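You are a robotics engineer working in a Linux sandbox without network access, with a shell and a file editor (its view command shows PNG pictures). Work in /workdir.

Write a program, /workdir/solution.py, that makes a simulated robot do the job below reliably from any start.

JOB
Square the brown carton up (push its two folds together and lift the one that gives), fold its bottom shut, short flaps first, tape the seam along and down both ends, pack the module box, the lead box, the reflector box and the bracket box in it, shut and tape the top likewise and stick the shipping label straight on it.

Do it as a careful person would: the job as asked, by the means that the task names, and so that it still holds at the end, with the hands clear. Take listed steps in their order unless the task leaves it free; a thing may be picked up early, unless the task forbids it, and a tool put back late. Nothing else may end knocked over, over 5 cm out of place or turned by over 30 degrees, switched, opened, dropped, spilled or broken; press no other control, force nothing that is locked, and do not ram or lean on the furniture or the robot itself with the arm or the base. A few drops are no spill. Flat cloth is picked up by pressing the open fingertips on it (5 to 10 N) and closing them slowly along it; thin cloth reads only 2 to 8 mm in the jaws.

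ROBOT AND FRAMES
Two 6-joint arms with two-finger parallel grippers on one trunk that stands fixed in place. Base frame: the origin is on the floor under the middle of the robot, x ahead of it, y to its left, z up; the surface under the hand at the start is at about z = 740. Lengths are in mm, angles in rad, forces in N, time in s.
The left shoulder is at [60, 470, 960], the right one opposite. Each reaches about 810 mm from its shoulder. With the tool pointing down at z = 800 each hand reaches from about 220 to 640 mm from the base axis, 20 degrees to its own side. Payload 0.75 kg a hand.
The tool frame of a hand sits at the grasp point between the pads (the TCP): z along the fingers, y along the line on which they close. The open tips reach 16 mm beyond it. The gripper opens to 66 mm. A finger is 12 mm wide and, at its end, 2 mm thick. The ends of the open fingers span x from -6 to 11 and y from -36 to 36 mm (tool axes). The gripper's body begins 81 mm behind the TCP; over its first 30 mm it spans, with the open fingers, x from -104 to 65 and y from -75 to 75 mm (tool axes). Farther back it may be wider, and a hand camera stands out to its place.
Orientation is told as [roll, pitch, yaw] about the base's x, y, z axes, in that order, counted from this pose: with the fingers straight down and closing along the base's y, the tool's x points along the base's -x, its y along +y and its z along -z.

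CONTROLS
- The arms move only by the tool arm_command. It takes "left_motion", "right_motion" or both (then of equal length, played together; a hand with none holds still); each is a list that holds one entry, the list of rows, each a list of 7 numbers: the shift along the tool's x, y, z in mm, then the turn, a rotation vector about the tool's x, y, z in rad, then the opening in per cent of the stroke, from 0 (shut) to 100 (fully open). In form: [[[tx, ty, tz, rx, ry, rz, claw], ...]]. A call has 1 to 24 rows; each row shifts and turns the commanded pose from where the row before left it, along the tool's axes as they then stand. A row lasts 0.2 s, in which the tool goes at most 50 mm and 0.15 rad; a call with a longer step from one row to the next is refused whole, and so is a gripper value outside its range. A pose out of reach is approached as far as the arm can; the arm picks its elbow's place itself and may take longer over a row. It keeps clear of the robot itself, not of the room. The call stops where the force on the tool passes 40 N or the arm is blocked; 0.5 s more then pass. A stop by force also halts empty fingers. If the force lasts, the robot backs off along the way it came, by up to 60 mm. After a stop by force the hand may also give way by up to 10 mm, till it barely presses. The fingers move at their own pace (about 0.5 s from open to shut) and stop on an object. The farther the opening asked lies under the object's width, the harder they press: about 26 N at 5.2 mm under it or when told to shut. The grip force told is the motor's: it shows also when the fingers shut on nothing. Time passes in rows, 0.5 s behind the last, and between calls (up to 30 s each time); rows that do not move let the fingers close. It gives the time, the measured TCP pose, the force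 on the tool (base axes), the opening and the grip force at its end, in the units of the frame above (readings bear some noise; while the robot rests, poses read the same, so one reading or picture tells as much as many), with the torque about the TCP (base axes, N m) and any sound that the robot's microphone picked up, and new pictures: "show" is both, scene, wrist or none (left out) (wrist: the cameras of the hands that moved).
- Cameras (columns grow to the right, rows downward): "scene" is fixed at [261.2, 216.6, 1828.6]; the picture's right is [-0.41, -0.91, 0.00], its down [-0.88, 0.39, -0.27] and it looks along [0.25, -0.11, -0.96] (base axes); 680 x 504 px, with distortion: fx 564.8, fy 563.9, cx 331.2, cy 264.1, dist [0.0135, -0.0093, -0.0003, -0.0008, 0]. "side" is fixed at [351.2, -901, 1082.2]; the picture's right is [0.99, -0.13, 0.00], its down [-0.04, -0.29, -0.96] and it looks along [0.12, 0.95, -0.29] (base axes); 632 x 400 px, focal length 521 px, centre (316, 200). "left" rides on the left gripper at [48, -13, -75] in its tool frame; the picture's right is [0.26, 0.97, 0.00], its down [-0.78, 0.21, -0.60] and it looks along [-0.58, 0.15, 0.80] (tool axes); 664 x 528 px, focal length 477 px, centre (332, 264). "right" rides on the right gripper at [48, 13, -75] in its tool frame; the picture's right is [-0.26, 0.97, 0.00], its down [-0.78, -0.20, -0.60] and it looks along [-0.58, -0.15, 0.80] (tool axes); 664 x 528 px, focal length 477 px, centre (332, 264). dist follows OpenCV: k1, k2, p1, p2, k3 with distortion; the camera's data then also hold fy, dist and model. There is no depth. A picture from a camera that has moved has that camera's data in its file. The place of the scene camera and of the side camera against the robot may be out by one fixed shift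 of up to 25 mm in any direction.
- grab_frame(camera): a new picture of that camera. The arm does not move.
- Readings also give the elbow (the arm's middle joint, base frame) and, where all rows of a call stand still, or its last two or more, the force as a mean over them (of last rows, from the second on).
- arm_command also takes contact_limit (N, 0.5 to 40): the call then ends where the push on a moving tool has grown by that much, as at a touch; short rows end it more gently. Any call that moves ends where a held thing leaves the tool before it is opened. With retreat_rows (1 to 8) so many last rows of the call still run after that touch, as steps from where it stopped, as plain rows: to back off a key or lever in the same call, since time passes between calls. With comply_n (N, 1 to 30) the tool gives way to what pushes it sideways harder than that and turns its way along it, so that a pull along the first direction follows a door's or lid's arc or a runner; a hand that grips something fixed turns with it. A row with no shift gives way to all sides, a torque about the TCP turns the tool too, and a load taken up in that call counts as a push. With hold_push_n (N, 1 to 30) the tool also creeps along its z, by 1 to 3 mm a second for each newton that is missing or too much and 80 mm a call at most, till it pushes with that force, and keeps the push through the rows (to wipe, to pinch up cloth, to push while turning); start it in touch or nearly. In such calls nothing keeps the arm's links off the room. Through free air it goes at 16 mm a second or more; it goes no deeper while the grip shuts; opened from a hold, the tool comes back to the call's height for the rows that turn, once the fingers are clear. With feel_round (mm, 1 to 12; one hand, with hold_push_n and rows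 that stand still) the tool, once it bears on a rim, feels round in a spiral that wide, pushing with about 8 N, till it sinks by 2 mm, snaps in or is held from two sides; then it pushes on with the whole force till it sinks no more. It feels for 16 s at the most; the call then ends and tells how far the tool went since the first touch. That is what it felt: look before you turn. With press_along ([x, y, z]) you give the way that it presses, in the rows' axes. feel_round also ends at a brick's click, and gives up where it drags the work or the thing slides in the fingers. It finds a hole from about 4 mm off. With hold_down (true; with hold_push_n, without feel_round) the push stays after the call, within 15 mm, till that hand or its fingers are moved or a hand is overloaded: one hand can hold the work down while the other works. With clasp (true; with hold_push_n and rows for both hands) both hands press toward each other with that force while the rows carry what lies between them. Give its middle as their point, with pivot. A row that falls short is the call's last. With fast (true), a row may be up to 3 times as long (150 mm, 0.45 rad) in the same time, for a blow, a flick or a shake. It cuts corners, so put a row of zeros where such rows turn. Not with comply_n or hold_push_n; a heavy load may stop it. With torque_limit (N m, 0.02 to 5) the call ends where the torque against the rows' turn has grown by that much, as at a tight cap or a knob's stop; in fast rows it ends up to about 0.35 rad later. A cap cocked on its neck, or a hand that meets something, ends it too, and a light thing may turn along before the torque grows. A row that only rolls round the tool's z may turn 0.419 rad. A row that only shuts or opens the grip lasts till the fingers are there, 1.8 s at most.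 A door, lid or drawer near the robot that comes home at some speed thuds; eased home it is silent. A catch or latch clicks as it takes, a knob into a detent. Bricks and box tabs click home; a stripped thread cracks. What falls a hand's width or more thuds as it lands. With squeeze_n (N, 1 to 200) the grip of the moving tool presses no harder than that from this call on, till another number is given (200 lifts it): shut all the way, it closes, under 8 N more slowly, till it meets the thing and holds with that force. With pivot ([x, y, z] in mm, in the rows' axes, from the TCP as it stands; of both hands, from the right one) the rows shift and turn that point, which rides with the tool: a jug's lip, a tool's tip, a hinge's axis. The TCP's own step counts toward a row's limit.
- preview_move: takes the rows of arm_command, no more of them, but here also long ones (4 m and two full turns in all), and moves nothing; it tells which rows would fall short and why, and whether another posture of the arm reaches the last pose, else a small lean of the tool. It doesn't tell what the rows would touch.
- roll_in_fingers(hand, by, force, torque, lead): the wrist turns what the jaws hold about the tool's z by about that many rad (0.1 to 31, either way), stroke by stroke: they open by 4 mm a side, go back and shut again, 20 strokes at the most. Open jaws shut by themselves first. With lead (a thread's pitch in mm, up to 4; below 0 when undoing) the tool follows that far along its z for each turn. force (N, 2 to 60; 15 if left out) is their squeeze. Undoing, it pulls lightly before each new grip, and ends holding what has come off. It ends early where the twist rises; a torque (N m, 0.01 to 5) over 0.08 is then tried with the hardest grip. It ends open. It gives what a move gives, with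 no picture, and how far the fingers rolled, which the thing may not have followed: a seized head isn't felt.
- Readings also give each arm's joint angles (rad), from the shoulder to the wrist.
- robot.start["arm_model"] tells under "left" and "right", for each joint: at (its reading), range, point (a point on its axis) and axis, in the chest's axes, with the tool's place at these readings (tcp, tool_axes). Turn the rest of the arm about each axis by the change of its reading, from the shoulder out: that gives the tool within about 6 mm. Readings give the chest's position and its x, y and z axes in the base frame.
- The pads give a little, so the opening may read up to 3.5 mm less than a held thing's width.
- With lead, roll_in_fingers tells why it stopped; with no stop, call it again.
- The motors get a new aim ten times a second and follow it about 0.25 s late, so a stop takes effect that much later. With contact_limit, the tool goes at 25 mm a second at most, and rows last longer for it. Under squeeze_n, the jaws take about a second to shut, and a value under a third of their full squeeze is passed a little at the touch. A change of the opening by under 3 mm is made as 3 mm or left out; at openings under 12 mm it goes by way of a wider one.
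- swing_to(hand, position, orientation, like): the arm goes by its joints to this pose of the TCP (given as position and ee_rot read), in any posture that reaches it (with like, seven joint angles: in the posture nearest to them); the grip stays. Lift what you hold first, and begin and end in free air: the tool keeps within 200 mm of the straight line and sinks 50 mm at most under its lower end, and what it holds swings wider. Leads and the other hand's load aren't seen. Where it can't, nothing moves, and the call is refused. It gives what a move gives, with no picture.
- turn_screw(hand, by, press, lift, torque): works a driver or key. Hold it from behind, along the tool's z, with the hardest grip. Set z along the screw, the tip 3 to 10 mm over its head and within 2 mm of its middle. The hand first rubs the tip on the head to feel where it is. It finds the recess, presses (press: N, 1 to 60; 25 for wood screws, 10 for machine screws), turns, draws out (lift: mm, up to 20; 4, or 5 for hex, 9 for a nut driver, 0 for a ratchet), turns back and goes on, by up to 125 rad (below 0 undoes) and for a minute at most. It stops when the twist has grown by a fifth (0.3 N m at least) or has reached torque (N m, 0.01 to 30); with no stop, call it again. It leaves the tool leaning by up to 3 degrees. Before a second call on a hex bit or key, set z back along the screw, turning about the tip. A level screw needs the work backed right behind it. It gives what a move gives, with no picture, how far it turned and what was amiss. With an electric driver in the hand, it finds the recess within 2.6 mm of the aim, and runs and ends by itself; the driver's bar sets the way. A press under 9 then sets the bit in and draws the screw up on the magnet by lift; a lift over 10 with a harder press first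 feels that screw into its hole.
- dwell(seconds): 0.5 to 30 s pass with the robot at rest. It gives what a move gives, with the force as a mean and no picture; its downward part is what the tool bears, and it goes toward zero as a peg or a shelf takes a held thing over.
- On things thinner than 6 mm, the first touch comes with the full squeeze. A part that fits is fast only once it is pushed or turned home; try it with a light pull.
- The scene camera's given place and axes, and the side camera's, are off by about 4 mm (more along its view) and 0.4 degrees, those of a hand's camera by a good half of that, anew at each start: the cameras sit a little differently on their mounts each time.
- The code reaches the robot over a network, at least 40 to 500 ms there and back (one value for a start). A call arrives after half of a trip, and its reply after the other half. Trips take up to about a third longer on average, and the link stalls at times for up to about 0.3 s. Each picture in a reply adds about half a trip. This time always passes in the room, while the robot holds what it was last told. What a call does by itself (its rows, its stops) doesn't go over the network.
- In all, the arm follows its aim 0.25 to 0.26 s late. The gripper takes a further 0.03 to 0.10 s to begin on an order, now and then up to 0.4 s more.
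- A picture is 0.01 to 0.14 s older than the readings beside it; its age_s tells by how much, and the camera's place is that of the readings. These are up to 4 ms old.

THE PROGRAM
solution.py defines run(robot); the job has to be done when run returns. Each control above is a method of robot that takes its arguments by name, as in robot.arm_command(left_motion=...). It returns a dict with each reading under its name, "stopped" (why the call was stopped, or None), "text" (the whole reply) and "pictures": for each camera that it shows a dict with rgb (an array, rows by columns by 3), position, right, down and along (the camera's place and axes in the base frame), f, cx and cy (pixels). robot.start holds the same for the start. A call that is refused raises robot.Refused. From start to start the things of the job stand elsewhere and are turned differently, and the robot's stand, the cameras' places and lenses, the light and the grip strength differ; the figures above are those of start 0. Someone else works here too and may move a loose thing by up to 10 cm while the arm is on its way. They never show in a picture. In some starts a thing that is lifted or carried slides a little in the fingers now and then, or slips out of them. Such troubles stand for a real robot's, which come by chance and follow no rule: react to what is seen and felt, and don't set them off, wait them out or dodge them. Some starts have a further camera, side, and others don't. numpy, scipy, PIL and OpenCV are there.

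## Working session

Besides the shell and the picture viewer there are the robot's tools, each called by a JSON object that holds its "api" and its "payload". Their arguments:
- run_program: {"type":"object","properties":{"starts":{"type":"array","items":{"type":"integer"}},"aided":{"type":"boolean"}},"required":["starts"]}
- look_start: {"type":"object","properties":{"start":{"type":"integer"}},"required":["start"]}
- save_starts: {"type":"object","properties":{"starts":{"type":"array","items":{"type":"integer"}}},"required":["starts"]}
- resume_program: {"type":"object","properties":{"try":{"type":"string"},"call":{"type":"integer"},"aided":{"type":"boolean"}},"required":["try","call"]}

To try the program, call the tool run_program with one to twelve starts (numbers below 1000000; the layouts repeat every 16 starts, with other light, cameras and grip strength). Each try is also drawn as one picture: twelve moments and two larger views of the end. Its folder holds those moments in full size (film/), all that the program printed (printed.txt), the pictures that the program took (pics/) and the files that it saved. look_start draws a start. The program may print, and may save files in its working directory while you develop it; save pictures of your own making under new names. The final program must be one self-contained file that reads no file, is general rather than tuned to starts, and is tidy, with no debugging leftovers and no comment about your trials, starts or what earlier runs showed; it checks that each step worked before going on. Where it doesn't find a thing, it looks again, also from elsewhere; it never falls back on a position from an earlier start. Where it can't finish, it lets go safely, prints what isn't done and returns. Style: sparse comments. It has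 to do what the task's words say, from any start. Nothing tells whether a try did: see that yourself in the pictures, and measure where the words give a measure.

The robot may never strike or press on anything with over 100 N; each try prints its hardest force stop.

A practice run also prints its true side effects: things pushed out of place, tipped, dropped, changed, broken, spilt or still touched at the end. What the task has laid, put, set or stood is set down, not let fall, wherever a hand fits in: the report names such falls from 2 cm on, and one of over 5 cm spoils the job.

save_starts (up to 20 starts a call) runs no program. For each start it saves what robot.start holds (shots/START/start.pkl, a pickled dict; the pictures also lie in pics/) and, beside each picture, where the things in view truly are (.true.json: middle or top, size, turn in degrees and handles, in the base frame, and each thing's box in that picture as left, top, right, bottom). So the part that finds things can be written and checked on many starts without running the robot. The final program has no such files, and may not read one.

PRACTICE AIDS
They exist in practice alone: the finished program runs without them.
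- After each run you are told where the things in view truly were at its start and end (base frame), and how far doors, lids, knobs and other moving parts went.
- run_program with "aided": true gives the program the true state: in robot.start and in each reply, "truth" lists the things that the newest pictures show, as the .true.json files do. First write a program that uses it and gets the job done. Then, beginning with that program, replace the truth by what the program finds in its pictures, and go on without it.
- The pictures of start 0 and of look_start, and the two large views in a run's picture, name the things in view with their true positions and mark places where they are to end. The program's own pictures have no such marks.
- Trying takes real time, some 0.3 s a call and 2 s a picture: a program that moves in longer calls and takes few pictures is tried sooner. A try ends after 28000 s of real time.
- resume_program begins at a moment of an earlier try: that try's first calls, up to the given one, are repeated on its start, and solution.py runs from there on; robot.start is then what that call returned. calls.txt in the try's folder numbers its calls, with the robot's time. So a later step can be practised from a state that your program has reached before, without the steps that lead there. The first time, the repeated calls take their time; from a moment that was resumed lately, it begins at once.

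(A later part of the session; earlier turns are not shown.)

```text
truly, parts that move: brown carton back bottom flap turns from 90 (shut) to 0 (open) degrees: 0 at the start, -7.5 to 90.3 on the way, 90.3 at the end; brown carton right bottom flap turns from 90 (shut) to 0 (open) degrees: -0 at the start, -0.3 to 141.1 on the way, 90 at the end; brown carton back wall turns from 90 (shut) to 0 (open) degrees: 178 at the start, 55.8 to 178 on the way, 92.6 at the end; brown carton front bottom flap turns from 90 (shut) to 0 (open) degrees: 0 at the start, -1.3 to 90.4 on the way, 90.2 at the end; brown carton left bottom flap turns from 90 (shut) to 0 (open) degrees: 0 at the start, 0 to 141.6 on the way, 90.1 at the end; brown carton left top flap turns from 90 (shut) to 0 (open) degrees: 0 at the start, -0.2 to 0 on the way, -0.1 at the end; brown carton left wall turns from 90 (shut) to 0 (open) degrees: 2 at the start, 2 to 124.2 on the way, 87.4 at the end; brown carton back top flap turns from 90 (shut) to 0 (open) degrees: 0 at the start, 0 to 2 on the way, 0.8 at the end
DROP at 31 ['go', '<genexpr>', 'travel', 'swing'] TCP [ 413.4  -28.9 1114.4]
tape seam: the held thing left the tool
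GUN [([481.0, -153.0, 1111.0], 34.0, 99)]
NOT RECOVERED the tape gun is nowhere in sight ['recover_gun:2368', 'survey_seam:2358', 'survey:3081', 'survey:1409', 'find:1389']

start 81: the program ran to its end; ended at 804 s after 345 calls; force stops 0; side effects: wp gun is still touched; picture: runs/117_start81/film.png
truly, at the start (base frame, mm): brown carton middle [475.0, 155.0, 742.0], turned -90.0 degrees; module box middle [365.0, 415.0, 758.0], turned -88.0 degrees; brown carton inside top [430.0, 155.0, 818.0], turned -90.0 degrees; lead box middle [509.0, 433.0, 755.0], turned -116.0 degrees; reflector box middle [497.0, 560.0, 751.0], turned -174.0 degrees; bracket box middle [362.0, -408.0, 756.0], turned 43.0 degrees; shipping label middle [605.0, 370.0, 815.0], turned -90.0 degrees; brown carton back bottom flap middle [386.0, 5.0, 751.0], turned to 0.0 degrees (shut 90.0, open 0.0); brown carton back wall middle [475.0, 5.0, 751.0], turned to 178.0 degrees (shut 90.0, open 0.0); brown carton front bottom flap middle [386.0, 155.0, 742.0], turned to 0.0 degrees (shut 90.0, open 0.0); brown carton left bottom flap middle [390.0, 190.0, 748.0], turned to 0.0 degrees (shut 90.0, open 0.0); brown carton back top flap middle [564.0, 5.0, 751.0], turned to 0.0 degrees (shut 90.0, open 0.0); brown carton left wall middle [475.0, 190.0, 748.0], turned to 2.0 degrees (shut 90.0, open 0.0); red tape gun middle [504.0, -210.0, 769.0], turned 0.0 degrees; label feeder middle [631.0, 370.0, 777.0], turned -90.0 degrees; brown carton front top flap middle [564.0, 155.0, 742.0], turned to 0.0 degrees (shut 90.0, open 0.0)
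truly, at the end (base frame, mm): brown carton middle [347.0, -70.0, 866.0], turned -38.0 degrees; module box middle [365.0, 415.0, 758.0], turned -88.0 degrees; brown carton inside top [394.0, -9.0, 911.0], turned -38.0 degrees; lead box middle [509.0, 433.0, 755.0], turned -116.0 degrees; reflector box middle [497.0, 560.0, 751.0], turned -174.0 degrees; bracket box middle [362.0, -408.0, 756.0], turned 43.0 degrees; shipping label middle [605.0, 370.0, 815.0], turned -90.0 degrees; red tape gun middle [475.0, -154.0, 1133.0], turned 44.0 degrees; brown carton right bottom flap middle [455.0, -55.0, 913.0], turned to 90.0 degrees (shut 90.0, open 0.0); brown carton front bottom flap middle [371.0, -40.0, 917.0], turned to 90.2 degrees (shut 90.0, open 0.0); brown carton back bottom flap middle [421.0, 19.0, 917.0], turned to 90.3 degrees (shut 90.0, open 0.0); brown carton right wall middle [484.0, -79.0, 866.0], turned to 88.4 degrees (shut 90.0, open 0.0); brown carton left bottom flap middle [337.0, 34.0, 913.0], turned to 90.0 degrees (shut 90.0, open 0.0); brown carton back wall middle [444.0, 49.0, 866.0], turned to 91.6 degrees (shut 90.0, open 0.0); brown carton left wall middle [307.0, 58.0, 866.0], turned to 88.4 degrees (shut 90.0, open 0.0)
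truly, parts that move: brown carton back bottom flap turns from 90 (shut) to 0 (open) degrees: 0 at the start, -7.7 to 90.3 on the way, 90.3 at the end; brown carton back wall turns from 90 (shut) to 0 (open) degrees: 178 at the start, 54.6 to 178 on the way, 91.6 at the end; brown carton front bottom flap turns from 90 (shut) to 0 (open) degrees: 0 at the start, -0.2 to 90.3 on the way, 90.2 at the end; brown carton left bottom flap turns from 90 (shut) to 0 (open) degrees: 0 at the start, 0 to 140.7 on the way, 90 at the end; brown carton back top flap turns from 90 (shut) to 0 (open) degrees: 0 at the start, -1.6 to 0.9 on the way, -0.1 at the end; brown carton left wall turns from 90 (shut) to 0 (open) degrees: 2 at the start, 2 to 125.4 on the way, 88.4 at the end; brown carton front top flap turns from 90 (shut) to 0 (open) degrees: 0 at the start, 0 to 3.9 on the way, 2.3 at the end; brown carton left top flap turns from 90 (shut) to 0 (open) degrees: 0 at the start, 0 to 0 on the way, 0 at the end
DROP at 45 ['lay_tape', 'finish_strip', 'press_wall', 'roll_along'] TCP [172.6 171.5 999.1]
tape seam: the held thing left the tool
GUN [([477.0, -150.0, 1128.0], 48.0, 102)]
NOT RECOVERED the tape gun is nowhere in sight ['recover_gun:2368', 'survey_seam:2358', 'survey:3081', 'survey:1409', 'find:1389']

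start 82: the program ran to its end; ended at 776 s after 293 calls; force stops 0; side effects: wp gun is still touched; picture: runs/117_start82/film.png
truly, at the start (base frame, mm): brown carton middle [434.0, 128.0, 742.0], turned -108.0 degrees; module box middle [379.0, 539.0, 758.0], turned 88.0 degrees; brown carton inside top [391.0, 142.0, 818.0], turned -108.0 degrees; lead box middle [351.0, 355.0, 755.0], turned -70.0 degrees; reflector box middle [652.0, 462.0, 751.0], turned 18.0 degrees; bracket box middle [300.0, -324.0, 756.0], turned 22.0 degrees; shipping label middle [594.0, 327.0, 815.0], turned -119.0 degrees; brown carton back bottom flap middle [304.0, 12.0, 751.0], turned to 0.0 degrees (shut 90.0, open 0.0); brown carton back wall middle [388.0, -15.0, 751.0], turned to 178.0 degrees (shut 90.0, open 0.0); brown carton front bottom flap middle [349.0, 155.0, 742.0], turned to 0.0 degrees (shut 90.0, open 0.0); brown carton back top flap middle [473.0, -42.0, 751.0], turned to 0.0 degrees (shut 90.0, open 0.0); brown carton left bottom flap middle [364.0, 187.0, 748.0], turned to 0.0 degrees (shut 90.0, open 0.0); brown carton left wall middle [445.0, 162.0, 748.0], turned to 2.0 degrees (shut 90.0, open 0.0); brown carton front top flap middle [519.0, 101.0, 742.0], turned to 0.0 degrees (shut 90.0, open 0.0); brown carton left top flap middle [525.0, 136.0, 748.0], turned to 0.0 degrees (shut 90.0, open 0.0); red tape gun middle [517.0, -214.0, 769.0], turned 2.0 degrees
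truly, at the end (base frame, mm): brown carton middle [338.0, -80.0, 866.0], turned -29.0 degrees; module box middle [379.0, 539.0, 758.0], turned 88.0 degrees; brown carton inside top [376.0, -13.0, 911.0], turned -29.0 degrees; lead box middle [351.0, 355.0, 755.0], turned -70.0 degrees; reflector box middle [652.0, 462.0, 751.0], turned 18.0 degrees; bracket box middle [300.0, -324.0, 756.0], turned 22.0 degrees; shipping label middle [594.0, 327.0, 815.0], turned -119.0 degrees; red tape gun middle [574.0, -200.0, 769.0], turned 14.0 degrees; brown carton right top flap middle [476.0, -69.0, 782.0], turned to -0.0 degrees (shut 90.0, open 0.0); brown carton front top flap middle [339.0, -79.0, 778.0], turned to 1.2 degrees (shut 90.0, open 0.0); brown carton right bottom flap middle [444.0, -49.0, 914.0], turned to 88.8 degrees (shut 90.0, open 0.0); brown carton back top flap middle [419.0, 51.0, 778.0], turned to 0.4 degrees (shut 90.0, open 0.0); brown carton front bottom flap middle [353.0, -53.0, 940.0], turned to 53.3 degrees (shut 90.0, open 0.0); brown carton back wall middle [419.0, 51.0, 866.0], turned to 92.5 degrees (shut 90.0, open 0.0); brown carton back bottom flap middle [404.0, 24.0, 940.0], turned to 53.3 degrees (shut 90.0, open 0.0); brown carton left bottom flap middle [313.0, 20.0, 914.0], turned to 88.8 degrees (shut 90.0, open 0.0)
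truly, parts that move: brown carton back bottom flap turns from 90 (shut) to 0 (open) degrees: 0 at the start, -7.8 to 90.4 on the way, 53.3 at the end; brown carton back wall turns from 90 (shut) to 0 (open) degrees: 178 at the start, 57 to 178 on the way, 92.5 at the end; brown carton front bottom flap turns from 90 (shut) to 0 (open) degrees: 0 at the start, -1.6 to 90.4 on the way, 53.3 at the end; brown carton back top flap turns from 90 (shut) to 0 (open) degrees: 0 at the start, -0.8 to 0.5 on the way, 0.4 at the end; brown carton left bottom flap turns from 90 (shut) to 0 (open) degrees: 0 at the start, 0 to 139.8 on the way, 88.8 at the end; brown carton left wall turns from 90 (shut) to 0 (open) degrees: 2 at the start, 2 to 123 on the way, 87.5 at the end; brown carton front top flap turns from 90 (shut) to 0 (open) degrees: 0 at the start, 0 to 2.4 on the way, 1.2 at the end; brown carton left top flap turns from 90 (shut) to 0 (open) degrees: 0 at the start, -0.3 to 1.3 on the way, -0.2 at the end
DROP at 1 ['attempt', 'tape_seam', 'apply_tape', 'take_gun'] TCP [ 484.5 -229.   768.9]
tape seam: the held thing left the tool
GUN [([565.0, -199.0, 769.0], 12.0, 0)]
NOT RECOVERED the tape gun is nowhere in sight ['recover_gun:2368', 'survey_seam:2358', 'survey:3081', 'survey:1409', 'find:1389']

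start 83: the program ran to its end; ended at 813 s after 355 calls; force stops 0; side effects: none; picture: runs/117_start83/film.png
truly, at the start (base frame, mm): brown carton middle [389.0, 115.0, 742.0], turned -110.0 degrees; module box middle [260.0, 458.0, 758.0], turned 68.0 degrees; brown carton inside top [347.0, 130.0, 818.0], turned -110.0 degrees; lead box middle [380.0, 381.0, 755.0], turned -32.0 degrees; reflector box middle [376.0, 489.0, 751.0], turned -90.0 degrees; bracket box middle [369.0, -329.0, 756.0], turned 10.0 degrees; shipping label middle [555.0, 377.0, 815.0], turned -107.0 degrees; brown carton back bottom flap middle [255.0, 4.0, 751.0], turned to 0.0 degrees (shut 90.0, open 0.0); brown carton back wall middle [339.0, -26.0, 751.0], turned to 178.0 degrees (shut 90.0, open 0.0); brown carton right bottom flap middle [247.0, -31.0, 744.0], turned to -0.0 degrees (shut 90.0, open 0.0); brown carton back top flap middle [423.0, -56.0, 751.0], turned to 0.0 degrees (shut 90.0, open 0.0); brown carton front bottom flap middle [306.0, 145.0, 742.0], turned to 0.0 degrees (shut 90.0, open 0.0); brown carton left bottom flap middle [321.0, 177.0, 748.0], turned to 0.0 degrees (shut 90.0, open 0.0); brown carton left wall middle [401.0, 148.0, 748.0], turned to 2.0 degrees (shut 90.0, open 0.0); brown carton front top flap middle [473.0, 85.0, 742.0], turned to 0.0 degrees (shut 90.0, open 0.0); brown carton left top flap middle [481.0, 119.0, 748.0], turned to 0.0 degrees (shut 90.0, open 0.0)
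truly, at the end (base frame, mm): brown carton middle [348.0, -50.0, 866.0], turned -37.0 degrees; module box middle [260.0, 458.0, 758.0], turned 68.0 degrees; brown carton inside top [395.0, 11.0, 911.0], turned -37.0 degrees; lead box middle [380.0, 381.0, 755.0], turned -32.0 degrees; reflector box middle [376.0, 489.0, 751.0], turned -90.0 degrees; bracket box middle [369.0, -329.0, 756.0], turned 10.0 degrees; shipping label middle [555.0, 377.0, 815.0], turned -107.0 degrees
truly, parts that move: brown carton back bottom flap turns from 90 (shut) to 0 (open) degrees: 0 at the start, -7.8 to 90.4 on the way, 53.3 at the end; brown carton back wall turns from 90 (shut) to 0 (open) degrees: 178 at the start, 56.2 to 178 on the way, 92.6 at the end; brown carton right bottom flap turns from 90 (shut) to 0 (open) degrees: -0 at the start, -0 to 140.9 on the way, 89 at the end; brown carton back top flap turns from 90 (shut) to 0 (open) degrees: 0 at the start, -0.2 to 2.2 on the way, 0.6 at the end; brown carton front bottom flap turns from 90 (shut) to 0 (open) degrees: 0 at the start, -0.6 to 90.4 on the way, 53.3 at the end; brown carton left bottom flap turns from 90 (shut) to 0 (open) degrees: 0 at the start, 0 to 141 on the way, 89.5 at the end; brown carton left wall turns from 90 (shut) to 0 (open) degrees: 2 at the start, 2 to 123.8 on the way, 87.4 at the end; brown carton front top flap turns from 90 (shut) to 0 (open) degrees: 0 at the start, 0 to 2.7 on the way, 1.5 at the end
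DROP at 8 ['go', '<genexpr>', 'travel', 'swing'] TCP [ 466.1 -230.2 1029.6]
   #245 arm_command: heard: thud
tape seam: the held thing left the tool
GUN []
NOT RECOVERED the tape gun is nowhere in sight ['recover_gun:2368', 'survey_seam:2358', 'survey:3081', 'survey:1409', 'find:1389']
```

```bash
cd /workdir && for s in 73 74 75 83; do ls runs/117_start$s/pics | tail -4 | tr '\n' ' '; echo; done; cat tmp/m.py; python3 tmp/m.py 2 1 $(for s in 73 74 75 83; do ls runs/117_start$s/pics/*scene.png | tail -1; done)
```

```text
397_scene.json 397_scene.png 398_side.json 398_side.png 
438_scene.json 438_scene.png 439_side.json 439_side.png 
458_scene.json 458_scene.png 459_side.json 459_side.png 
392_scene.json 392_scene.png 393_side.json 393_side.png 
import sys, cv2, numpy as np, glob
# usage: m.py cols scale files...
cols=int(sys.argv[1]); sc=float(sys.argv[2]); fs=sys.argv[3:]
ims=[]
for f in fs:
    crop=None
    if ':' in f: f,c=f.split(':'); crop=[int(v) for v in c.split(',')]
    im=cv2.imread(f)
    if crop: im=im[crop[1]:crop[3],crop[0]:crop[2]]
    im=cv2.resize(im,None,fx=sc,fy=sc,interpolation=cv2.INTER_AREA if sc<1 else cv2.INTER_CUBIC)
    cv2.putText(im,f.split('/')[-1][:-4],(3,14),0,0.5,(0,255,255),1)
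    ims.append(im)
H=max(i.shape[0] for i in ims); W=max(i.shape[1] for i in ims)
ims=[cv2.copyMakeBorder(i,0,H-i.shape[0],0,W-i.shape[1],0) for i in ims]
while len(ims)%cols: ims.append(np.zeros_like(ims[0]))
cv2.imwrite('/workdir/tmp/m.png',np.vstack([np.hstack(ims[i:i+cols]) for i in range(0,len(ims),cols)]))
```

View /workdir/tmp/m.png

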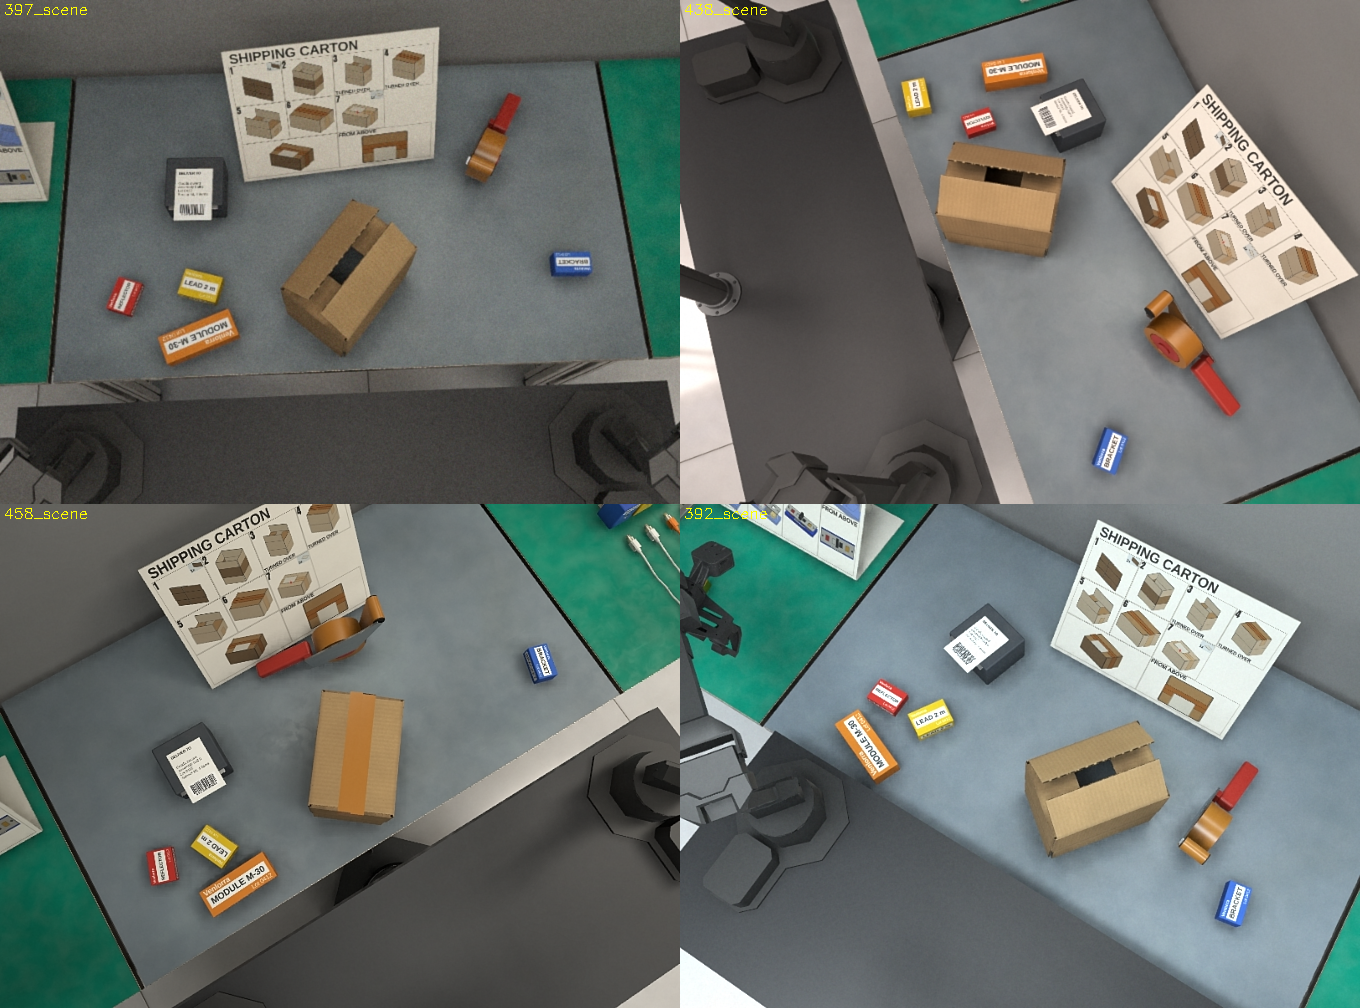

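```bash
cd /workdir && for s in 112_start54 112_start55 109_start42; do echo == $s; grep -n -B6 -A8 -m1 "left the tool\|slipped" runs/$s/log.txt | cut -c1-220; done; grep -l "left the tool\|slipped" runs/1[01]*_start*/log.txt
```

```text
== 112_start54
== 112_start55
88-   #716 arm_command: heard: rip, rip, rip
89-   #720 arm_command: heard: rip
90-   #721 arm_command: heard: rip
91-   #725 arm_command: heard: rip, snap, rip
92-   #727 arm_command: heard: snap
93-   #732 swing_to: heard: thud
94:   #733 arm_command: stopped in row 13 (right hand): the held thing left the tool; the commanded pose is now the measured one | STOPPED stopped in row 13 (right hand): the held thing left the tool; the commanded pose 
95-tape seam: stopped in row 13 (right hand): the held thing left the tool; the commanded pose is now the measured one
96-    misses left [1.8 0.7 4.1] F [-4.0, 2.7, -0.4] w 0.0 right [0. 0. 0.] F [2.2, -0.4, 0.7] w 0.0
97-tape seam: the tape gun is nowhere in sight
98-    misses left [ 0.1 -0.6 -0.9] F [-2.4, -3.8, -4.4] w 65.9 right [ 1.1 -1.2  1.2] F [-0.2, 0.2, 0.3] w 65.9
99-tape seam: the tape gun is nowhere in sight
100-    misses left [ 0.5 -0.7 -0.5] F [-2.8, -4.2, -4.6] w 65.9 right [ 0.8 -1.   1. ] F [-0.6, 0.7, -0.1] w 65.9
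101-GAVE UP Failed('the tape gun is nowhere in sight') ['tape_seam:2496', 'survey:2979', 'survey:1391', 'find:1371']
102-== ck_failed: call 925 t 2012 cpu 73
== 109_start42
64-  survey [509] [401.  13.] az -9 103 th 90 short 0 long -57 | true [([391.0, -60.0, 792.0], 170.0, 90)]
65-  glance [517] | true [401.  16. 792.] az -10 axis [  0   0 100] th 87 bb=90 bt=-57 fb=90 ft=-60
66-  survey [525] [402.  -6.] az -15 103 th 90 short 0 long -57 | true [([384.0, -78.0, 792.0], 164.0, 90)]
67-  glance [542] | true [402.  -4. 792.] az -16 axis [  0   0 100] th 87 bb=90 bt=-56 fb=90 ft=-58
68-== ck_13_pack: call 555 t 1270 cpu 55
69-  survey [556] [402.  -6.] az -15 103 th 90 short 0 long -56 | true [([384.0, -78.0, 792.0], 164.0, 90)]
70:   #566 arm_command: stopped in row 7 (right hand): the held thing left the tool; the commanded pose is now the measured one | STOPPED stopped in row 7 (right hand): the held thing left the tool; the commanded pose is
71-pack: stopped in row 7 (right hand): the held thing left the tool; the commanded pose is now the measured one
72-    misses left [-2.3 -2.4 -1.2] F [0.1, -0.4, 1.1] w 58.9 right [0. 0. 0.] F [-0.7, -0.2, 0.2] w 0.0
73-  survey [568] [402.  -6.] az -15 103 th 90 short 0 long -56 | true [([384.0, -78.0, 792.0], 164.0, 90)] bracket box [ 411.  -550.5   46.5]
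74-  glance [585] | true [402.  -4. 792.] az -16 axis [  0   0 100] th 87 bb=90 bt=-56 fb=90 ft=-58
75-== ck_14_pack: call 601 t 1338 cpu 58
76-  survey [602] [402.  -6.] az -15 103 th 90 short 0 long -56 | true [([384.0, -78.0, 792.0], 164.0, 90)]
77-  glance [610] | true [402.  -4. 792.] az -16 axis [  0   0 100] th 87 bb=90 bt=-56 fb=90 ft=-58
78-  survey [620] [401.  -7.] az -49 103 th 90 short 0 long -56 | true [([345.0, -57.0, 792.0], 130.0, 90)]
runs/106_start21/log.txt
runs/109_start42/log.txt
runs/109_start43/log.txt
runs/112_start52/log.txt
runs/112_start55/log.txt
runs/112_start58/log.txt
runs/116_start61/log.txt
runs/117_start72/log.txt
runs/117_start73/log.txt
runs/117_start74/log.txt
runs/117_start75/log.txt
runs/117_start76/log.txt
runs/117_start78/log.txt
runs/117_start79/log.txt
runs/117_start80/log.txt
runs/117_start81/log.txt
runs/117_start82/log.txt
runs/117_start83/log.txtgrep: runs/112_start54/log.txt: No such file or directory
```

```bash
cd /workdir && cat src/h_tape.py
```

```text
# ---------------------------------------------------------------- taping

END = LENGTH / 2 + CARD_THICK
TAPING_AZIMUTHS = (-28, -36, -20, -44)


def stretch(*keys):
    """Rows from key to key; each key ends with the number of rows that lead to it."""
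    return [keys[0][:-1]] + [row for a, b in zip(keys, keys[1:]) for row in np.linspace(a[:-1], b[:-1], b[-1] + 1)[1:]]


# The roller's track: along the seam, over the carton's top, the gun's pitch, the shares of the hand's lead and of its push
# on an end wall, and the push down.
TO_FAR_END = stretch((END + 36, 30, 100, 0, 0, 0, 0), (END + 30, -48, 128, 0, 0, 0, 7), (END + 14, -48, 130, 0, 0, 0, 3))
UP_THE_END = stretch((END + 12, -48, 130, 1, 1, 0, 0), (END + 12, -9, 130, 1, 1, 0, 7))
OFF_THE_END = stretch((END + 12, -9, 130, 1, 1, 0, 0), (END + 12, -9, 130, 0.2, 0.55, 0, 5), (END + 15, -2, 128, 0, 0, 0, 3),
                      (END + 14, 42, 103, 0, 0, 0, 7))
ONTO_THE_TOP = stretch((END + 8, 42, 100, 0, 0, 0, 0), (END - 16, 38, 84, 0, 0, 0, 6), (END - 16, 18, 81, 0, 0, 0, 5),
                       (END - 16, 13, 81, 0, 0, 9, 4))
FIRST_HALF = stretch((END - 22, 11, 83, 0, 0, 10, 0), (END - 40, 11, 88, 0, 0, 10, 3), (0, 11, 88, 0, 0, 10, 12))
SECOND_HALF = stretch((-5, 11, 88, 0, 0, 10, 0), (-END + 20, 11, 86, 0, 0, 10, 14), (-END + 3, 11, 86, 0, 0, 9, 6),
                      (-END + 3, 20, 86, 0, 0, 0, 3), (-END - 12, 24, 60, 0, 0, 0, 6), (-END - 24, 12, 30, 0, 0, 0, 7),
                      (-END - 22, -13, 20, 0, 0, 0, 4), (-END - 14, -13, 20, 0, 0, 0, 2))
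DOWN_THE_END = stretch((-END - 12, -13, 20, -1, -1, 0, 0), (-END - 12, -46, 32, -1, -1, 0, 6))
CUT = stretch((-END - 12, -46, 32, -1, -1, 0, 0), (-END - 12, -46, 32, -0.2, -0.55, 0, 5), (-END - 20, -42, 37, 0, 0, 0, 3),
              (-END - 26, -5, 55, 0, 0, 0, 6), (-END - 45, 30, 76, 0, 0, 0, 6), (-END - 85, 50, 85, 0, 0, 0, 5))
# How far the fingers stand open when the handle is levered round in them by so many degrees.
PRY_ANGLES = np.arange(0.0, 40)
PRY_WIDTHS = 21.8 / np.cos(rad(PRY_ANGLES)) + 12 * np.tan(rad(PRY_ANGLES))


def gun_axes(azimuth, pitch):
    return rot_z(rad(azimuth)) @ rot_x(np.pi / 2) @ rot_z(-rad(pitch))


def gun_at(carton, s, z, pitch, lead=0.0):
    """The gun's pose with its roller at s along the seam and z over the shut flaps, turned on about the grip by the lead."""
    grip = GUN_HOLD[:3, 3]
    return carton.top() @ pose((s, 0, z), gun_axes(0, pitch)) @ pose(grip - ROLLER, rot_z(-rad(lead))) @ pose(-grip)


def track_of(carton, hold):
    steps = (TO_FAR_END + UP_THE_END + OFF_THE_END + FIRST_HALF + SECOND_HALF + DOWN_THE_END + CUT)[::4] + CUT[-1:]
    return [gun_at(carton, *step[:3], 22 * step[3]) @ hold for step in steps]


def outreach(arm, poses):
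    """How far out from the shoulder the wrist gets; far out, the shoulder cannot lift the gun."""
    return max(np.linalg.norm((apply(T, (0, 0, -HAND)) - arm.shoulder)[:2]) for T in poses)


def plan_track(job, carton, hold, spare=0.0):
    arm, poses = job.rig.right, track_of(carton, hold)
    points = np.vstack([BODY, apply(inv(hold), GUN_POINTS)])
    cost, _, posture = rate(arm, [(0, poses, None)], points, job.solids("tape gun") + [PLATE], 25, bend=-1)
    reach = outreach(arm, poses)
    check(reach < 535 - spare, "the seam is too far for the tape gun")
    return cost + max(0.0, reach - 490) / 20, posture


def raising(lying, azimuth, slide):
    """The gun's way from lying to hanging nose down. While it is flat, the table bears its nose, which slides back."""
    nose = ROLLER - GUN_LEVEL * EZ
    first = lying @ pose(nose)
    last, way = pose(first[:3, 3] - slide * lying[:3, 0], gun_axes(azimuth, 70)), []
    for t in np.linspace(0, 1, 33):
        T = blend(first, last, t) @ pose(-nose)
        lift = TABLE - apply(T, GUN_POINTS)[:, 2].min() - 2 + 500 * max(0, t - 0.8)
        way.append(shifted(T, lift * EZ))
    return way


def plan_gun(job, carton, spare=0.0):
    """The right hand's way with the gun. It takes the handle aslant, so that the wrist need not flip afterwards."""
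    options, lying, grip = [], job.places["tape gun"], GUN_HOLD[:3, 3]
    for slant, turn, slide in product((11, 15), (-20, 0, -40, 20), (70, 130, 190)):
        first = lying @ pose(grip + EZ, rot_x(rad(slant))) @ pose(-grip)
        way = [T @ GUN_HOLD for T in [first] + raising(first, np.degrees(heading(lying)) + turn, slide)]
        cost = (slant - 11) / 8 + abs(turn + 20) / 60 + slide / 400 + max(0.0, outreach(job.rig.right, way[8:]) - 440) / 40
        options.append((cost, reaching(way[0])[:2] + way[1::4], way))
    points = np.vstack([BODY, finger_points(GUN_OPENING), apply(inv(GUN_HOLD), GUN_POINTS)])
    return rate(job.rig.right, options, points, job.solids("tape gun") + [carton.bulk(spare)], 20, bend=-1)


def straddle(carton, R, fold, out=0.0):
    """Open fingertips on both long flaps, one on each side of the seam, and their opening."""
    _, y, z = apply(inv(carton.place) @ carton.flap(0, fold), (-CARD_THICK / 2, 0, 56))
    return carton.place @ tip_at((-75, 0, z + out + 6 * abs(R[2, 0])), R), 2 * y


def plan_straddle(job, carton):
    axes = [(abs(tilt - 35) / 20 + roll / 900, stance(0, tilt, roll)) for tilt in (35, 25, 45) for roll in (0, 180)]
    options = [(cost, [straddle(carton, R, *key)[0] for key in ((50, 45), (90, 0))], R) for cost, R in axes]
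    return rate(job.rig.left, options, OPEN_HAND, job.solids())


def plan_steady(job, carton):
    """The left fingertips on the flap beside the seam, out of the gun's way."""
    options = []
    for azimuth in (-90, -75, -60):
        for s in (0, -30):
            poses = [carton.place @ touch(vec(s, 58, carton.level + CARD_THICK / 2), EZ, stance(azimuth, 40, 180), out)
                     for out in (50, 0)]
            options.append(((90 + azimuth) / 60 - s / 100, poses, poses[1]))
    return rate(job.rig.left, options, SHUT_HAND, job.solids())


def taping_cost(job, carton, spare=1.0):
    """How hard it is to tape the carton at this place; with spare, it may also end up a little off it."""
    shut = carton.facing_away().but(short=90.0, long=50.0)
    check(abs(azimuth_of(shut.place[:3, 0]) + 32) < 23 - 5 * spare, "the seam lies askew for the tape gun")
    cost = plan_track(job, shut, GUN_HOLD, 8 * spare)[0] + plan_straddle(job, shut)[0] + plan_steady(job, shut)[0]
    plan_gun(job, shut, 9 * spare)
    return cost


def take_gun(job):
    arm, lying = job.rig.right, job.places["tape gun"]
    _, way, posture = plan_gun(job, job.carton)
    pinch_gun(job, way[0], posture)
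    hold = inv(pose((4.5, -2, 1.5), rot_y(rad(1.5)))) @ GUN_HOLD
    job.take_up(arm, "tape gun", hold)
    job.way_back[arm] = [lying] + [T @ inv(hold) for T in way[1:]], GUN_OPENING
    job.rig.play({arm: way[1:]})
    job.check_grip(arm)


def survey_seam(job, **options):
    job.survey(*(job.carton.but(long=fold) for fold in (50.0, 90.0)), free=("long",), **options)


def astray(job):
    distance, turn = apart(job.places["tape gun"], job.gun_home)
    return distance > 25 or turn > rad(14)


def recover_gun(job):
    job.gun_dropped = False
    survey_seam(job, wanted=["tape gun"])
    if apart(job.places["tape gun"], job.gun_home)[1] < rad(40):
        try:
            return astray(job) and slide_gun(job, job.gun_home)
        except Failed:
            back_off(job)
    relay_gun(job)


def return_gun(job):
    """Slides the gun back to where it belongs if it has been moved from there."""
    job.survey(wanted=["tape gun"])
    if apart(job.places["tape gun"], job.gun_home)[1] > rad(60):
        relay_gun(job)
        job.survey(wanted=["tape gun"])
    if astray(job):
        arrange(job, lambda carton: plan_slide(job, carton, job.gun_home)[0], (-40, -20, -60, 0), 60)
        slide_gun(job, job.gun_home)
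        job.survey(wanted=["tape gun"])
        check(not astray(job), "the tape gun is not back in its place")


def sight_roller(job, loose_end=True):
    """Sees with the left camera where the roller hangs, and corrects the hold for the gun's twist."""
    rig, arm = job.rig, job.rig.right
    rig.settle(arm, within=3)
    job.check_grip(arm)
    hold, view = job.held[arm][1], rig.look(rig.left)
    gun = arm.place() @ inv(hold)
    facing = pose(apply(gun, ROLLER), np.column_stack([EZ, gun[:3, 2], np.cross(EZ, gun[:3, 2])]))
    leeway = 40.0 * loose_end
    tape = view.flatten(facing, np.arange(-22 - leeway, 11 + leeway), np.arange(-106.0, 107), np.float32(view.tinted(12, 48, 0.5)))
    shape = np.full((33, 73), -0.4, np.float32)
    shape[:10], shape[10:, 12:-12] = -1.2 * loose_end, 1
    score = cv2.matchTemplate(tape, shape, cv2.TM_CCORR) / (shape > 0).sum()
    up, aside = np.unravel_index(score.argmax(), score.shape) - vec(leeway, 70)
    twist = pose(GUN_HOLD[:3, 3], rot_y(-aside / (ROLLER - GUN_HOLD[:3, 3])[0])) @ pose(-GUN_HOLD[:3, 3])
    if score.max() > 0.55:
        job.take_up(arm, "tape gun", inv(twist) @ hold)
    check(score.max() > 0.55 and abs(up) < 18 and apart(job.held[arm][1], GUN_HOLD)[1] < rad(12), "the gun has slid in the fingers")


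def roll_along(job, steps, lead=0.0, push=0.0, rise=0.0, shift=0.0):
    arm, carton = job.rig.right, job.carton
    hold = job.held[arm][1]
    job.rig.play({arm: [gun_at(carton, s + shift, z + rise * abs(share), pitch, lead * share) @ hold for s, z, pitch, share, *_ in steps]},
                 loads={arm: [[(carton.place[:3, :3] @ (push * share, 0, down), apply(inv(hold), ROLLER))]
                              for *_, share, down in steps]})


def pry_of(arm):
    return np.interp(arm.width, PRY_WIDTHS, PRY_ANGLES)


def roller_at(job, way=0):
    """Where the roller is over the carton's top; way tells which way round the handle may be levered."""
    arm, grip = job.rig.right, GUN_HOLD[:3, 3]
    gun = arm.place() @ inv(job.held[arm][1]) @ pose(grip, rot_z(rad(way * pry_of(arm))))
    return apply(inv(job.carton.top()) @ gun, ROLLER - grip)


def press_wall(job, step, within, harder=0, lead=0.0, push=0.0, rise=0.0):
    """Presses the roller on an end wall at the step's height. That levers the fingers open, which gauges the push;
    the hand turns on by the same angle, its lead. Gives the lead, the push and the rise that it takes."""
    arm, last, firm = job.rig.right, -np.inf, False
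    enough = np.interp(arm.squeeze, (21, 33), (13, 5)) + harder
    for _ in range(14):
        pried, (s, _, z) = pry_of(arm), roller_at(job, step[3])
        check(abs(s) > END - 4, "the roller has not met the end of the carton")
        firm, low = firm or pried > enough or push > 13 + harder / 2, step[1] - z
        if firm and abs(low) < within:
            break
        if not firm:
            if pried < last + 2.5 and (push or abs(low) < 6):
                push += 1.5 + 1.5 * (not push)
            rise, lead, last = rise - 1.6 * (pried + 1 - lead), pried + 1, pried
        rise = np.clip(rise + 0.6 * low, -30, 30)
        roll_along(job, [step], lead, push, rise)
    return lead, push, rise


def lift_off(rig, arm):
    arm.load = []
    rig.move(arm, arm.goal() @ pose((0, 0, -15)), step=5)
    rig.move(arm, arm.goal() @ pose((0, 0, -40)))


def press_flaps(job):
    """Holds both long flaps down with the left fingertips."""
    rig, arm, carton = job.rig, job.rig.left, job.carton
    _, R, posture = plan_straddle(job, carton)
    job.go(arm, posture, STROKE)
    job.glance()
    steps = [(50, out) for out in (32, 20, 10, 0)] + [(fold, 0) for fold in (*range(53, 91, 3), 90, 90)]
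    poses, openings = zip(*(straddle(carton, R, *step) for step in steps))
    rig.play({arm: poses}, {arm: openings}, {arm: [[(np.interp(fold, [53, 90], [0, 14]) * EZ, TIP)] for fold, _ in steps]})
    arm.load = [(14 * EZ, TIP)]
    check(abs(arm.miss()[2]) < 7, "the long flaps do not lie down")
    job.carton = carton.but(long=90.0)


def start_strip(job):
    """Rolls the tape up the far end, where it is heard to come off the roll. Tells how far out that end was felt."""
    rig, arm = job.rig, job.rig.right
    job.go(arm, plan_track(job, job.carton, job.held[arm][1])[1])
    for harder in (0, 4, 8):
        sight_roller(job)
        rig.heard = ""
        roll_along(job, TO_FAR_END)
        pressing = press_wall(job, UP_THE_END[0], 12, harder)
        roll_along(job, UP_THE_END, *pressing)
        pressing = press_wall(job, UP_THE_END[-1], 4, harder, *pressing)
        stuck, out = "rip" in rig.heard, roller_at(job, 1)[0] - UP_THE_END[-1][0]
        rig.heard = ""
        roll_along(job, OFF_THE_END[:None if stuck else 8], *pressing)
        if stuck:
            return out
        rig.move(arm, *(gun_at(job.carton, *step[:3]) @ job.held[arm][1] for step in TO_FAR_END[7::-7]), step=15)
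    raise Failed("the tape does not take on the carton")


def land_roller(job, out):
    """Sets the roller on the top just behind the edge, and corrects the hold for the gun's creep along its handle."""
    arm = job.rig.right
    sight_roller(job, loose_end=False)
    for farther in (0, 8):
        roll_along(job, ONTO_THE_TOP, shift=min(out, 0) - farther)
        z = roller_at(job)[2]
        if z > -2 and pry_of(arm) < 8:
            return job.take_up(arm, "tape gun", pose((11 - z, 0, 0)) @ job.held[arm][1])
        roll_along(job, OFF_THE_END[8:])
    raise Failed("the roller has not got on to the carton")


def finish_strip(job):
    """Rolls the tape down the near end, again and harder if it is not heard to take, and cuts it.
    Tells whether it has stayed in one piece."""
    rig, whole = job.rig, True
    for harder in (0, 4, 8):
        whole, rig.heard = whole and "snap" not in rig.heard, ""
        pressing = press_wall(job, DOWN_THE_END[0], 7, harder)
        whole = whole and "snap" not in rig.heard
        roll_along(job, DOWN_THE_END, *pressing)
        pressing = press_wall(job, DOWN_THE_END[-1], 8, harder, *pressing)
        if "rip" in rig.heard or harder == 8:
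            break
        roll_along(job, CUT[:8] + stretch((*CUT[8], 0), (*SECOND_HALF[-3], 5), (*SECOND_HALF[-1], 2)), *pressing)
    roll_along(job, CUT, *pressing)
    return whole


def steady_carton(job):
    """Shifts the left hand from the seam to the flap beside it."""
    rig, arm = job.rig, job.rig.left
    lift_off(rig, arm)
    _, steady, posture = plan_steady(job, job.carton)
    job.go(arm, posture, 0)
    rig.move(arm, shifted(steady, 8 * EZ), step=12)
    rig.move(arm, steady, step=3)
    arm.load = [(14 * EZ, TIP)]
    rig.play({arm: [steady] * 2})


def withdraw_gun(job):
    """Takes the gun back over the carton, leaning it so that the wrist keeps off its dead point."""
    arm, (s, _, z) = job.rig.right, roller_at(job)
    out = np.copysign(max(abs(s), (END + 50) * (z < 0)), s)
    job.rig.move(arm, *(job.carton.top() @ pose((s, 0, z), rot_x(rad(tilt)) @ gun_axes(0, 85)) @ pose(-ROLLER) @ job.held[arm][1]
                        for s, z, tilt in ((out, z + 5, 0), (out, 75, 12), (END, 75, 12))), step=18)


def lay_tape(job):
    """One strip up the far end, along the seam and down the near end. Tells whether it has stayed in one piece."""
    rig = job.rig
    left, right = rig.arms
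    press_flaps(job)
    try:
        land_roller(job, start_strip(job))
        roll_along(job, FIRST_HALF)
        steady_carton(job)
        roll_along(job, SECOND_HALF)
        return finish_strip(job)
    finally:
        if right in job.held:
            withdraw_gun(job)
        lift_off(rig, left)
        job.carton.long = 50.0


def tape_on(view, frame, lengths):
    """For each length along the frame's x, whether tape lies there: it is more saturated than the card or, in glare, redder."""
    found, (red, green, blue) = [], view.rgb.transpose(2, 0, 1)
    for image, times in (((red - blue) / (red + 1), 1.16), ((red - green) / np.maximum(red - blue, 1), 1.08)):
        strip, beside = (np.median(view.flatten(frame, lengths, ys, image), axis=1)
                         for ys in (np.arange(-9.0, 10, 2), np.r_[-58:-43:2.0, 44:59:2.0]))
        found.append(strip > times * np.median(beside))
    return np.any(found, axis=0)


def seam_taped(job):
    """The share of the upper seam that has tape on it."""
    return tape_on(job.rig.look(), job.carton.top(), np.arange(-102.0, 103, 3)).mean()


def tape_holds(job):
    """Looks at the seam and at both ends."""
    rig, top = job.rig, job.carton.facing_away().top()
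    if seam_taped(job) < 0.9:
        return False
    for arm, end in ((rig.left, top @ pose(R=rot_z(np.pi))), (rig.right, top)):
        down = end @ pose((END, 0, 0), rot_y(np.pi / 2))
        inward = azimuth_of(-end[:3, 0])
        directions = [(inward - turn, tilt) for turn in (40, 20, 55, 0, -25) for tilt in (55, 42, 68)]
        if tape_on(job.peek(arm, apply(down, (30, 0, 0)), directions, 230), down, np.arange(8.0, 33, 2)).mean() < 0.9:
            return False
    return True


def apply_tape(job):
    survey_seam(job, wanted=["tape gun"])
    if job.places["tape gun"][2, 2] < 0:
        relay_gun(job)
        survey_seam(job, wanted=["tape gun"])
    if job.carton.long < 41:
        fold_long_flaps(job)
        job.survey(free=("long",))
    try:
        taping_cost(job, job.carton, 0)
    except Failed:
        arrange(job, lambda carton: taping_cost(job, carton), TAPING_AZIMUTHS)
    job.carton = job.carton.facing_away()
    take_gun(job)
    job.strip_laid = lay_tape(job)
    job.put_back(job.rig.right)


def tape_seam(job):
    if job.gun_dropped:
        recover_gun(job)
    if not job.strip_laid:
        apply_tape(job)
    survey_seam(job)
    holds, job.strip_laid = job.strip_laid and tape_holds(job), False
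    check(holds, "the tape does not run along the seam and down both ends")
    job.carton.long = 90.0
```

```bash
cd /workdir && cat src/e_zhandle.py
```

```text
# ---------------------------------------------------------------- handling loose things

GUN_HOLD = pose((-39, -18, -3), stance(0, 0, 180))
GUN_OPENING = 46.0
HANDLE_END, GUN_HANG = vec(-133, -18, 0), 287.0
GUN_POINTS = surface(gun_solids(pose()))


def holds_for(size):
    """Tool poses in a box's frame, with the fingers on two sides near its top, and their costs."""
    found = []
    for turn in (0, 90, 180, 270):
        if size[1 - turn // 90 % 2] < STROKE - 5:
            for pitch in (0, 15, -15, 30, -30, 42, -42):
                R = rot_z(rad(turn)) @ rot_y(rad(pitch)) @ DOWN
                found.append((abs(pitch) / 50, tip_at((0, 0, size[2] / 2 - min(15 + abs(pitch) / 10, size[2] - 7)), R)))
    return found


def width_in(size, hold):
    return np.abs(hold[:3, 1]) @ size


def reaching(T):
    return [T @ pose((0, 0, -70)), T, shifted(T, 50 * EZ)]


def grasps_for(job, name, solids):
    """The ways in which a hand can take a box, with their costs."""
    found = []
    for arm in job.rig.arms:
        for cost, hold in holds_for(job.sizes[name]):
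            try:
                cost, _, posture = rate(arm, [(cost, reaching(job.places[name] @ hold), None)], OPEN_HAND, solids + [TOP], 10)
                found.append((cost, (arm, hold, posture)))
            except Failed:
                continue
    return found


def way_down(T):
    return [T, T] + line(T, shifted(T, 50 * EZ), 8), STROKE


def take_box(job, name, arm, hold, posture):
    rig, before = job.rig, job.places[name]
    job.go(arm, posture, STROKE)
    rig.settle(arm)
    if not job.sight(rig.look(arm), name, 0.35):
        job.doubt(name, before)
    check(apart(before, job.places[name])[0] < 15, f"the {name} was moved")
    grasp = min((job.places[name] @ pose(R=rot_z(yaw)) @ hold for yaw in (0, np.pi)), key=lambda T: apart(T, arm.goal())[1])
    rig.move(arm, grasp @ pose((0, 0, -28)), step=12)
    rig.settle(arm, within=1.0)
    if job.still_there(rig.look(arm), name)[0] < 0.7:
        job.doubt(name, job.places[name])
    rig.move(arm, grasp, step=5, contact_limit=20)
    check(arm.miss() @ grasp[:3, 2] > -8, f"a finger has come down on the {name}")
    if abs(rig.grip(arm, 0) - width_in(job.sizes[name], hold) + 1) > 4:
        rig.grip(arm, STROKE)
        del job.places[name]
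        raise Failed(f"the fingers have not met the {name}")
    job.take_up(arm, name, hold)
    job.way_back[arm] = way_down(grasp @ inv(hold))
    rig.move(arm, shifted(grasp, 50 * EZ), step=8)
    job.check_grip(arm)


def pinch_gun(job, grasp, posture):
    rig, arm = job.rig, job.rig.right
    job.go(arm, posture, GUN_OPENING)
    job.glance()
    rig.move(arm, grasp @ pose((0, 0, -35)), step=15)
    rig.settle(arm)
    rig.move(arm, grasp, step=7)
    if not 17 < rig.grip(arm, 0) < 28:
        rig.grip(arm, GUN_OPENING)
        rig.move(arm, reaching(grasp)[0])
        raise Failed("the fingers have not met the gun's handle")


def plan_slide(job, carton, target):
    """The right hand's way to slide the gun over the table to this place."""
    here, solids = job.places["tape gun"], job.solids("tape gun") + [carton.bulk()]
    check(room(line(here, target, 15), GUN_POINTS, solids) > min(8.0, room([here], GUN_POINTS, solids) - 2), "the gun's way is barred")
    ways = [reaching(here @ hold)[:2] + reaching(target @ hold)[1::-1] for hold in (GUN_HOLD, GUN_HOLD @ pose(R=rot_z(np.pi)))]
    return rate(job.rig.right, [(0, way, way) for way in ways], np.vstack([BODY, finger_points(GUN_OPENING)]), solids, 10)


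def slide_gun(job, target):
    rig, arm = job.rig, job.rig.right
    _, way, posture = plan_slide(job, job.carton, target)
    pinch_gun(job, way[1], posture)
    job.places["tape gun"] = target
    rig.move(arm, way[2], step=6, turn=0.04)
    rig.grip(arm, GUN_OPENING)
    rig.move(arm, way[3], step=12)


def gun_places(job):
    return [job.gun_home] + [planar(x, y, 0, TABLE + GUN_LEVEL) for x in (470, 500, 440) for y in range(-270, -481, -30)]


def plan_relay(job, target):
    """The right hand's way to lift the gun by the end of its handle till it hangs, and to lay it at this place,
    swinging it about its nose. Laid down the other way, it changes face."""
    here, solids = job.places["tape gun"], job.solids("tape gun") + [job.carton.bulk()]
    first, last = apply(here, HANDLE_END), apply(target, HANDLE_END)
    swings = np.linspace(rad(3), rad(55), 9)
    arc = [last + GUN_HANG * (target[:3, 0] * (np.sin(swings[-1]) - np.sin(a)) + np.cos(a) * EZ) - 20 * EZ for a in swings]
    over = [vec(*point[:2], TABLE + GUN_HANG + 25) for point in (first, arc[0])]
    begin, end = azimuth_of(here[2, 2] * here[:3, 0]), azimuth_of(target[:3, 0])
    turn = wrap(end - begin, 360)
    hanging = [pose(over[0] + t * (over[1] - over[0]), rot_z(rad(begin + t * turn)) @ rot_y(np.pi / 2)) @ pose(-HANDLE_END)
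               for t in np.linspace(0, 1, 12)]
    check(room(hanging + line(hanging[-1], target), GUN_POINTS, solids) > 15, "the gun's way is barred")
    options = []
    for tilt, roll in product((0, -15, 15), (0, 180)):
        low, high = stance(begin, tilt, roll), stance(end, tilt + 45, roll)
        way = [pose(first, low), pose(over[0], low), pose(over[1], stance(end, tilt, roll)), pose(over[1], high)]
        way += [pose(point, high) for point in arc] + [pose(last, stance(end, 15, roll))]
        options.append((abs(tilt) / 30 + abs(turn) / 180, reaching(way[0])[:1] + way + reaching(way[-1])[:1], way))
    return rate(job.rig.right, options, np.vstack([BODY, finger_points(GUN_OPENING)]), solids + [TOP], 10)


def relay_gun(job):
    """Lays a gun that has slipped from the fingers in its place or near it, with its hub up."""
    def plan(T):
        cost, way, posture = plan_relay(job, T)
        return cost, (T, way, posture)

    rig, arm = job.rig, job.rig.right
    target, way, posture = cheapest(plan, [(apart(T, job.gun_home)[0] / 100, T) for T in gun_places(job)])
    pinch_gun(job, way[0], posture)
    del job.places["tape gun"]
    try:
        rig.move(arm, *way[1:5], step=10)
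        for _ in range(5):
            if arm.force[2] < 15:
                rig.move(arm, shifted(arm.goal(), -5 * EZ))
        sunk = arm.goal()[:3, 3] - way[4][:3, 3]
        rig.move(arm, *(shifted(T, sunk) for T in way[5:-1]), way[-1], step=8)
    finally:
        rig.grip(arm, GUN_OPENING)
    job.places["tape gun"] = target
    rig.move(arm, reaching(way[-1])[0], step=12)


def plan_aside(job, name, focus):
    """A place for a loose thing away from the focus, and the work that takes it there."""
    here, points = job.places[name], surface(job.body(name, pose()))
    solids = job.solids(name) + [job.carton.bulk()]
    if name == "tape gun":
        def plan(T):
            return plan_slide(job, job.carton, T)[0], (T, lambda: slide_gun(job, T))

        places = gun_places(job)
    else:
        arm, hold, posture = cheapest(lambda grasp: (0, grasp), grasps_for(job, name, solids))

        def carry(T):
            take_box(job, name, arm, hold, posture)
            job.way_back[arm] = way_down(T)
            job.put_back(arm)

        def plan(T):
            cost, _, there = rate(arm, [(0, reaching(T @ hold), None)], OPEN_HAND, solids + [TOP])
            return cost + 2 * (there[4] * posture[4] < 0), (T, lambda: carry(T))

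        places = [planar(x, arm.side * y, heading(here) + rad(turn), here[2, 3]) for x in np.arange(max(300, job.edge + 40), 540, 30)
                  for y in range(280, 601, 40) for turn in (0, 45, -45, 90)]
    candidates = []
    for T in places:
        x, y, _ = apply(T, points).T
        spare = room([T], points, solids)
        if spare > 20 and x.min() > job.edge - 30 * (name == "tape gun") + 15 and job.span[0] + 20 < y.min() and y.max() < job.span[1] - 20:
            candidates.append((3 * max(0.0, 1 - room([T], points, focus) / 280) + 3 * max(0.0, 1 - spare / 70) ** 2
                               + abs(T[0, 3] - 430) / 250 + apart(here, T)[1] / 4, T))
    return cheapest(plan, candidates)


def with_room(job, plan, easy=np.inf, about=None):
    """Gives plan(job), whose first item is its cost. Where that fails or is not easy, things near the carton,
    or near the thing that it is about, are first put aside."""
    def trial(names):
        places, works = dict(job.places), []
        try:
            for name in names:
                job.places[name], work = plan_aside(job, name, [middle])
                works.append(work)
            found = plan(job)
            return max(found[0] - easy, 0.0), (found, names, works)
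        finally:
            job.places = places

    middle = job.body(about, job.places[about])[0] if about else job.carton.bulk()
    near = sorted((name for name in job.loose if name in job.places and name not in ("label", about)),
                  key=lambda name: distances(job.body(name, job.places[name]), middle.points(40)).min())
    near.sort(key=lambda name: name == "tape gun")
    found, names, works = cheapest(trial, [(0.7 * n, names) for n in range(4) for names in combinations(near, n)])
    for name, work in zip(names, works):
        work()
    if names:
        job.survey(wanted=names)
    return plan(job) if names else found
```

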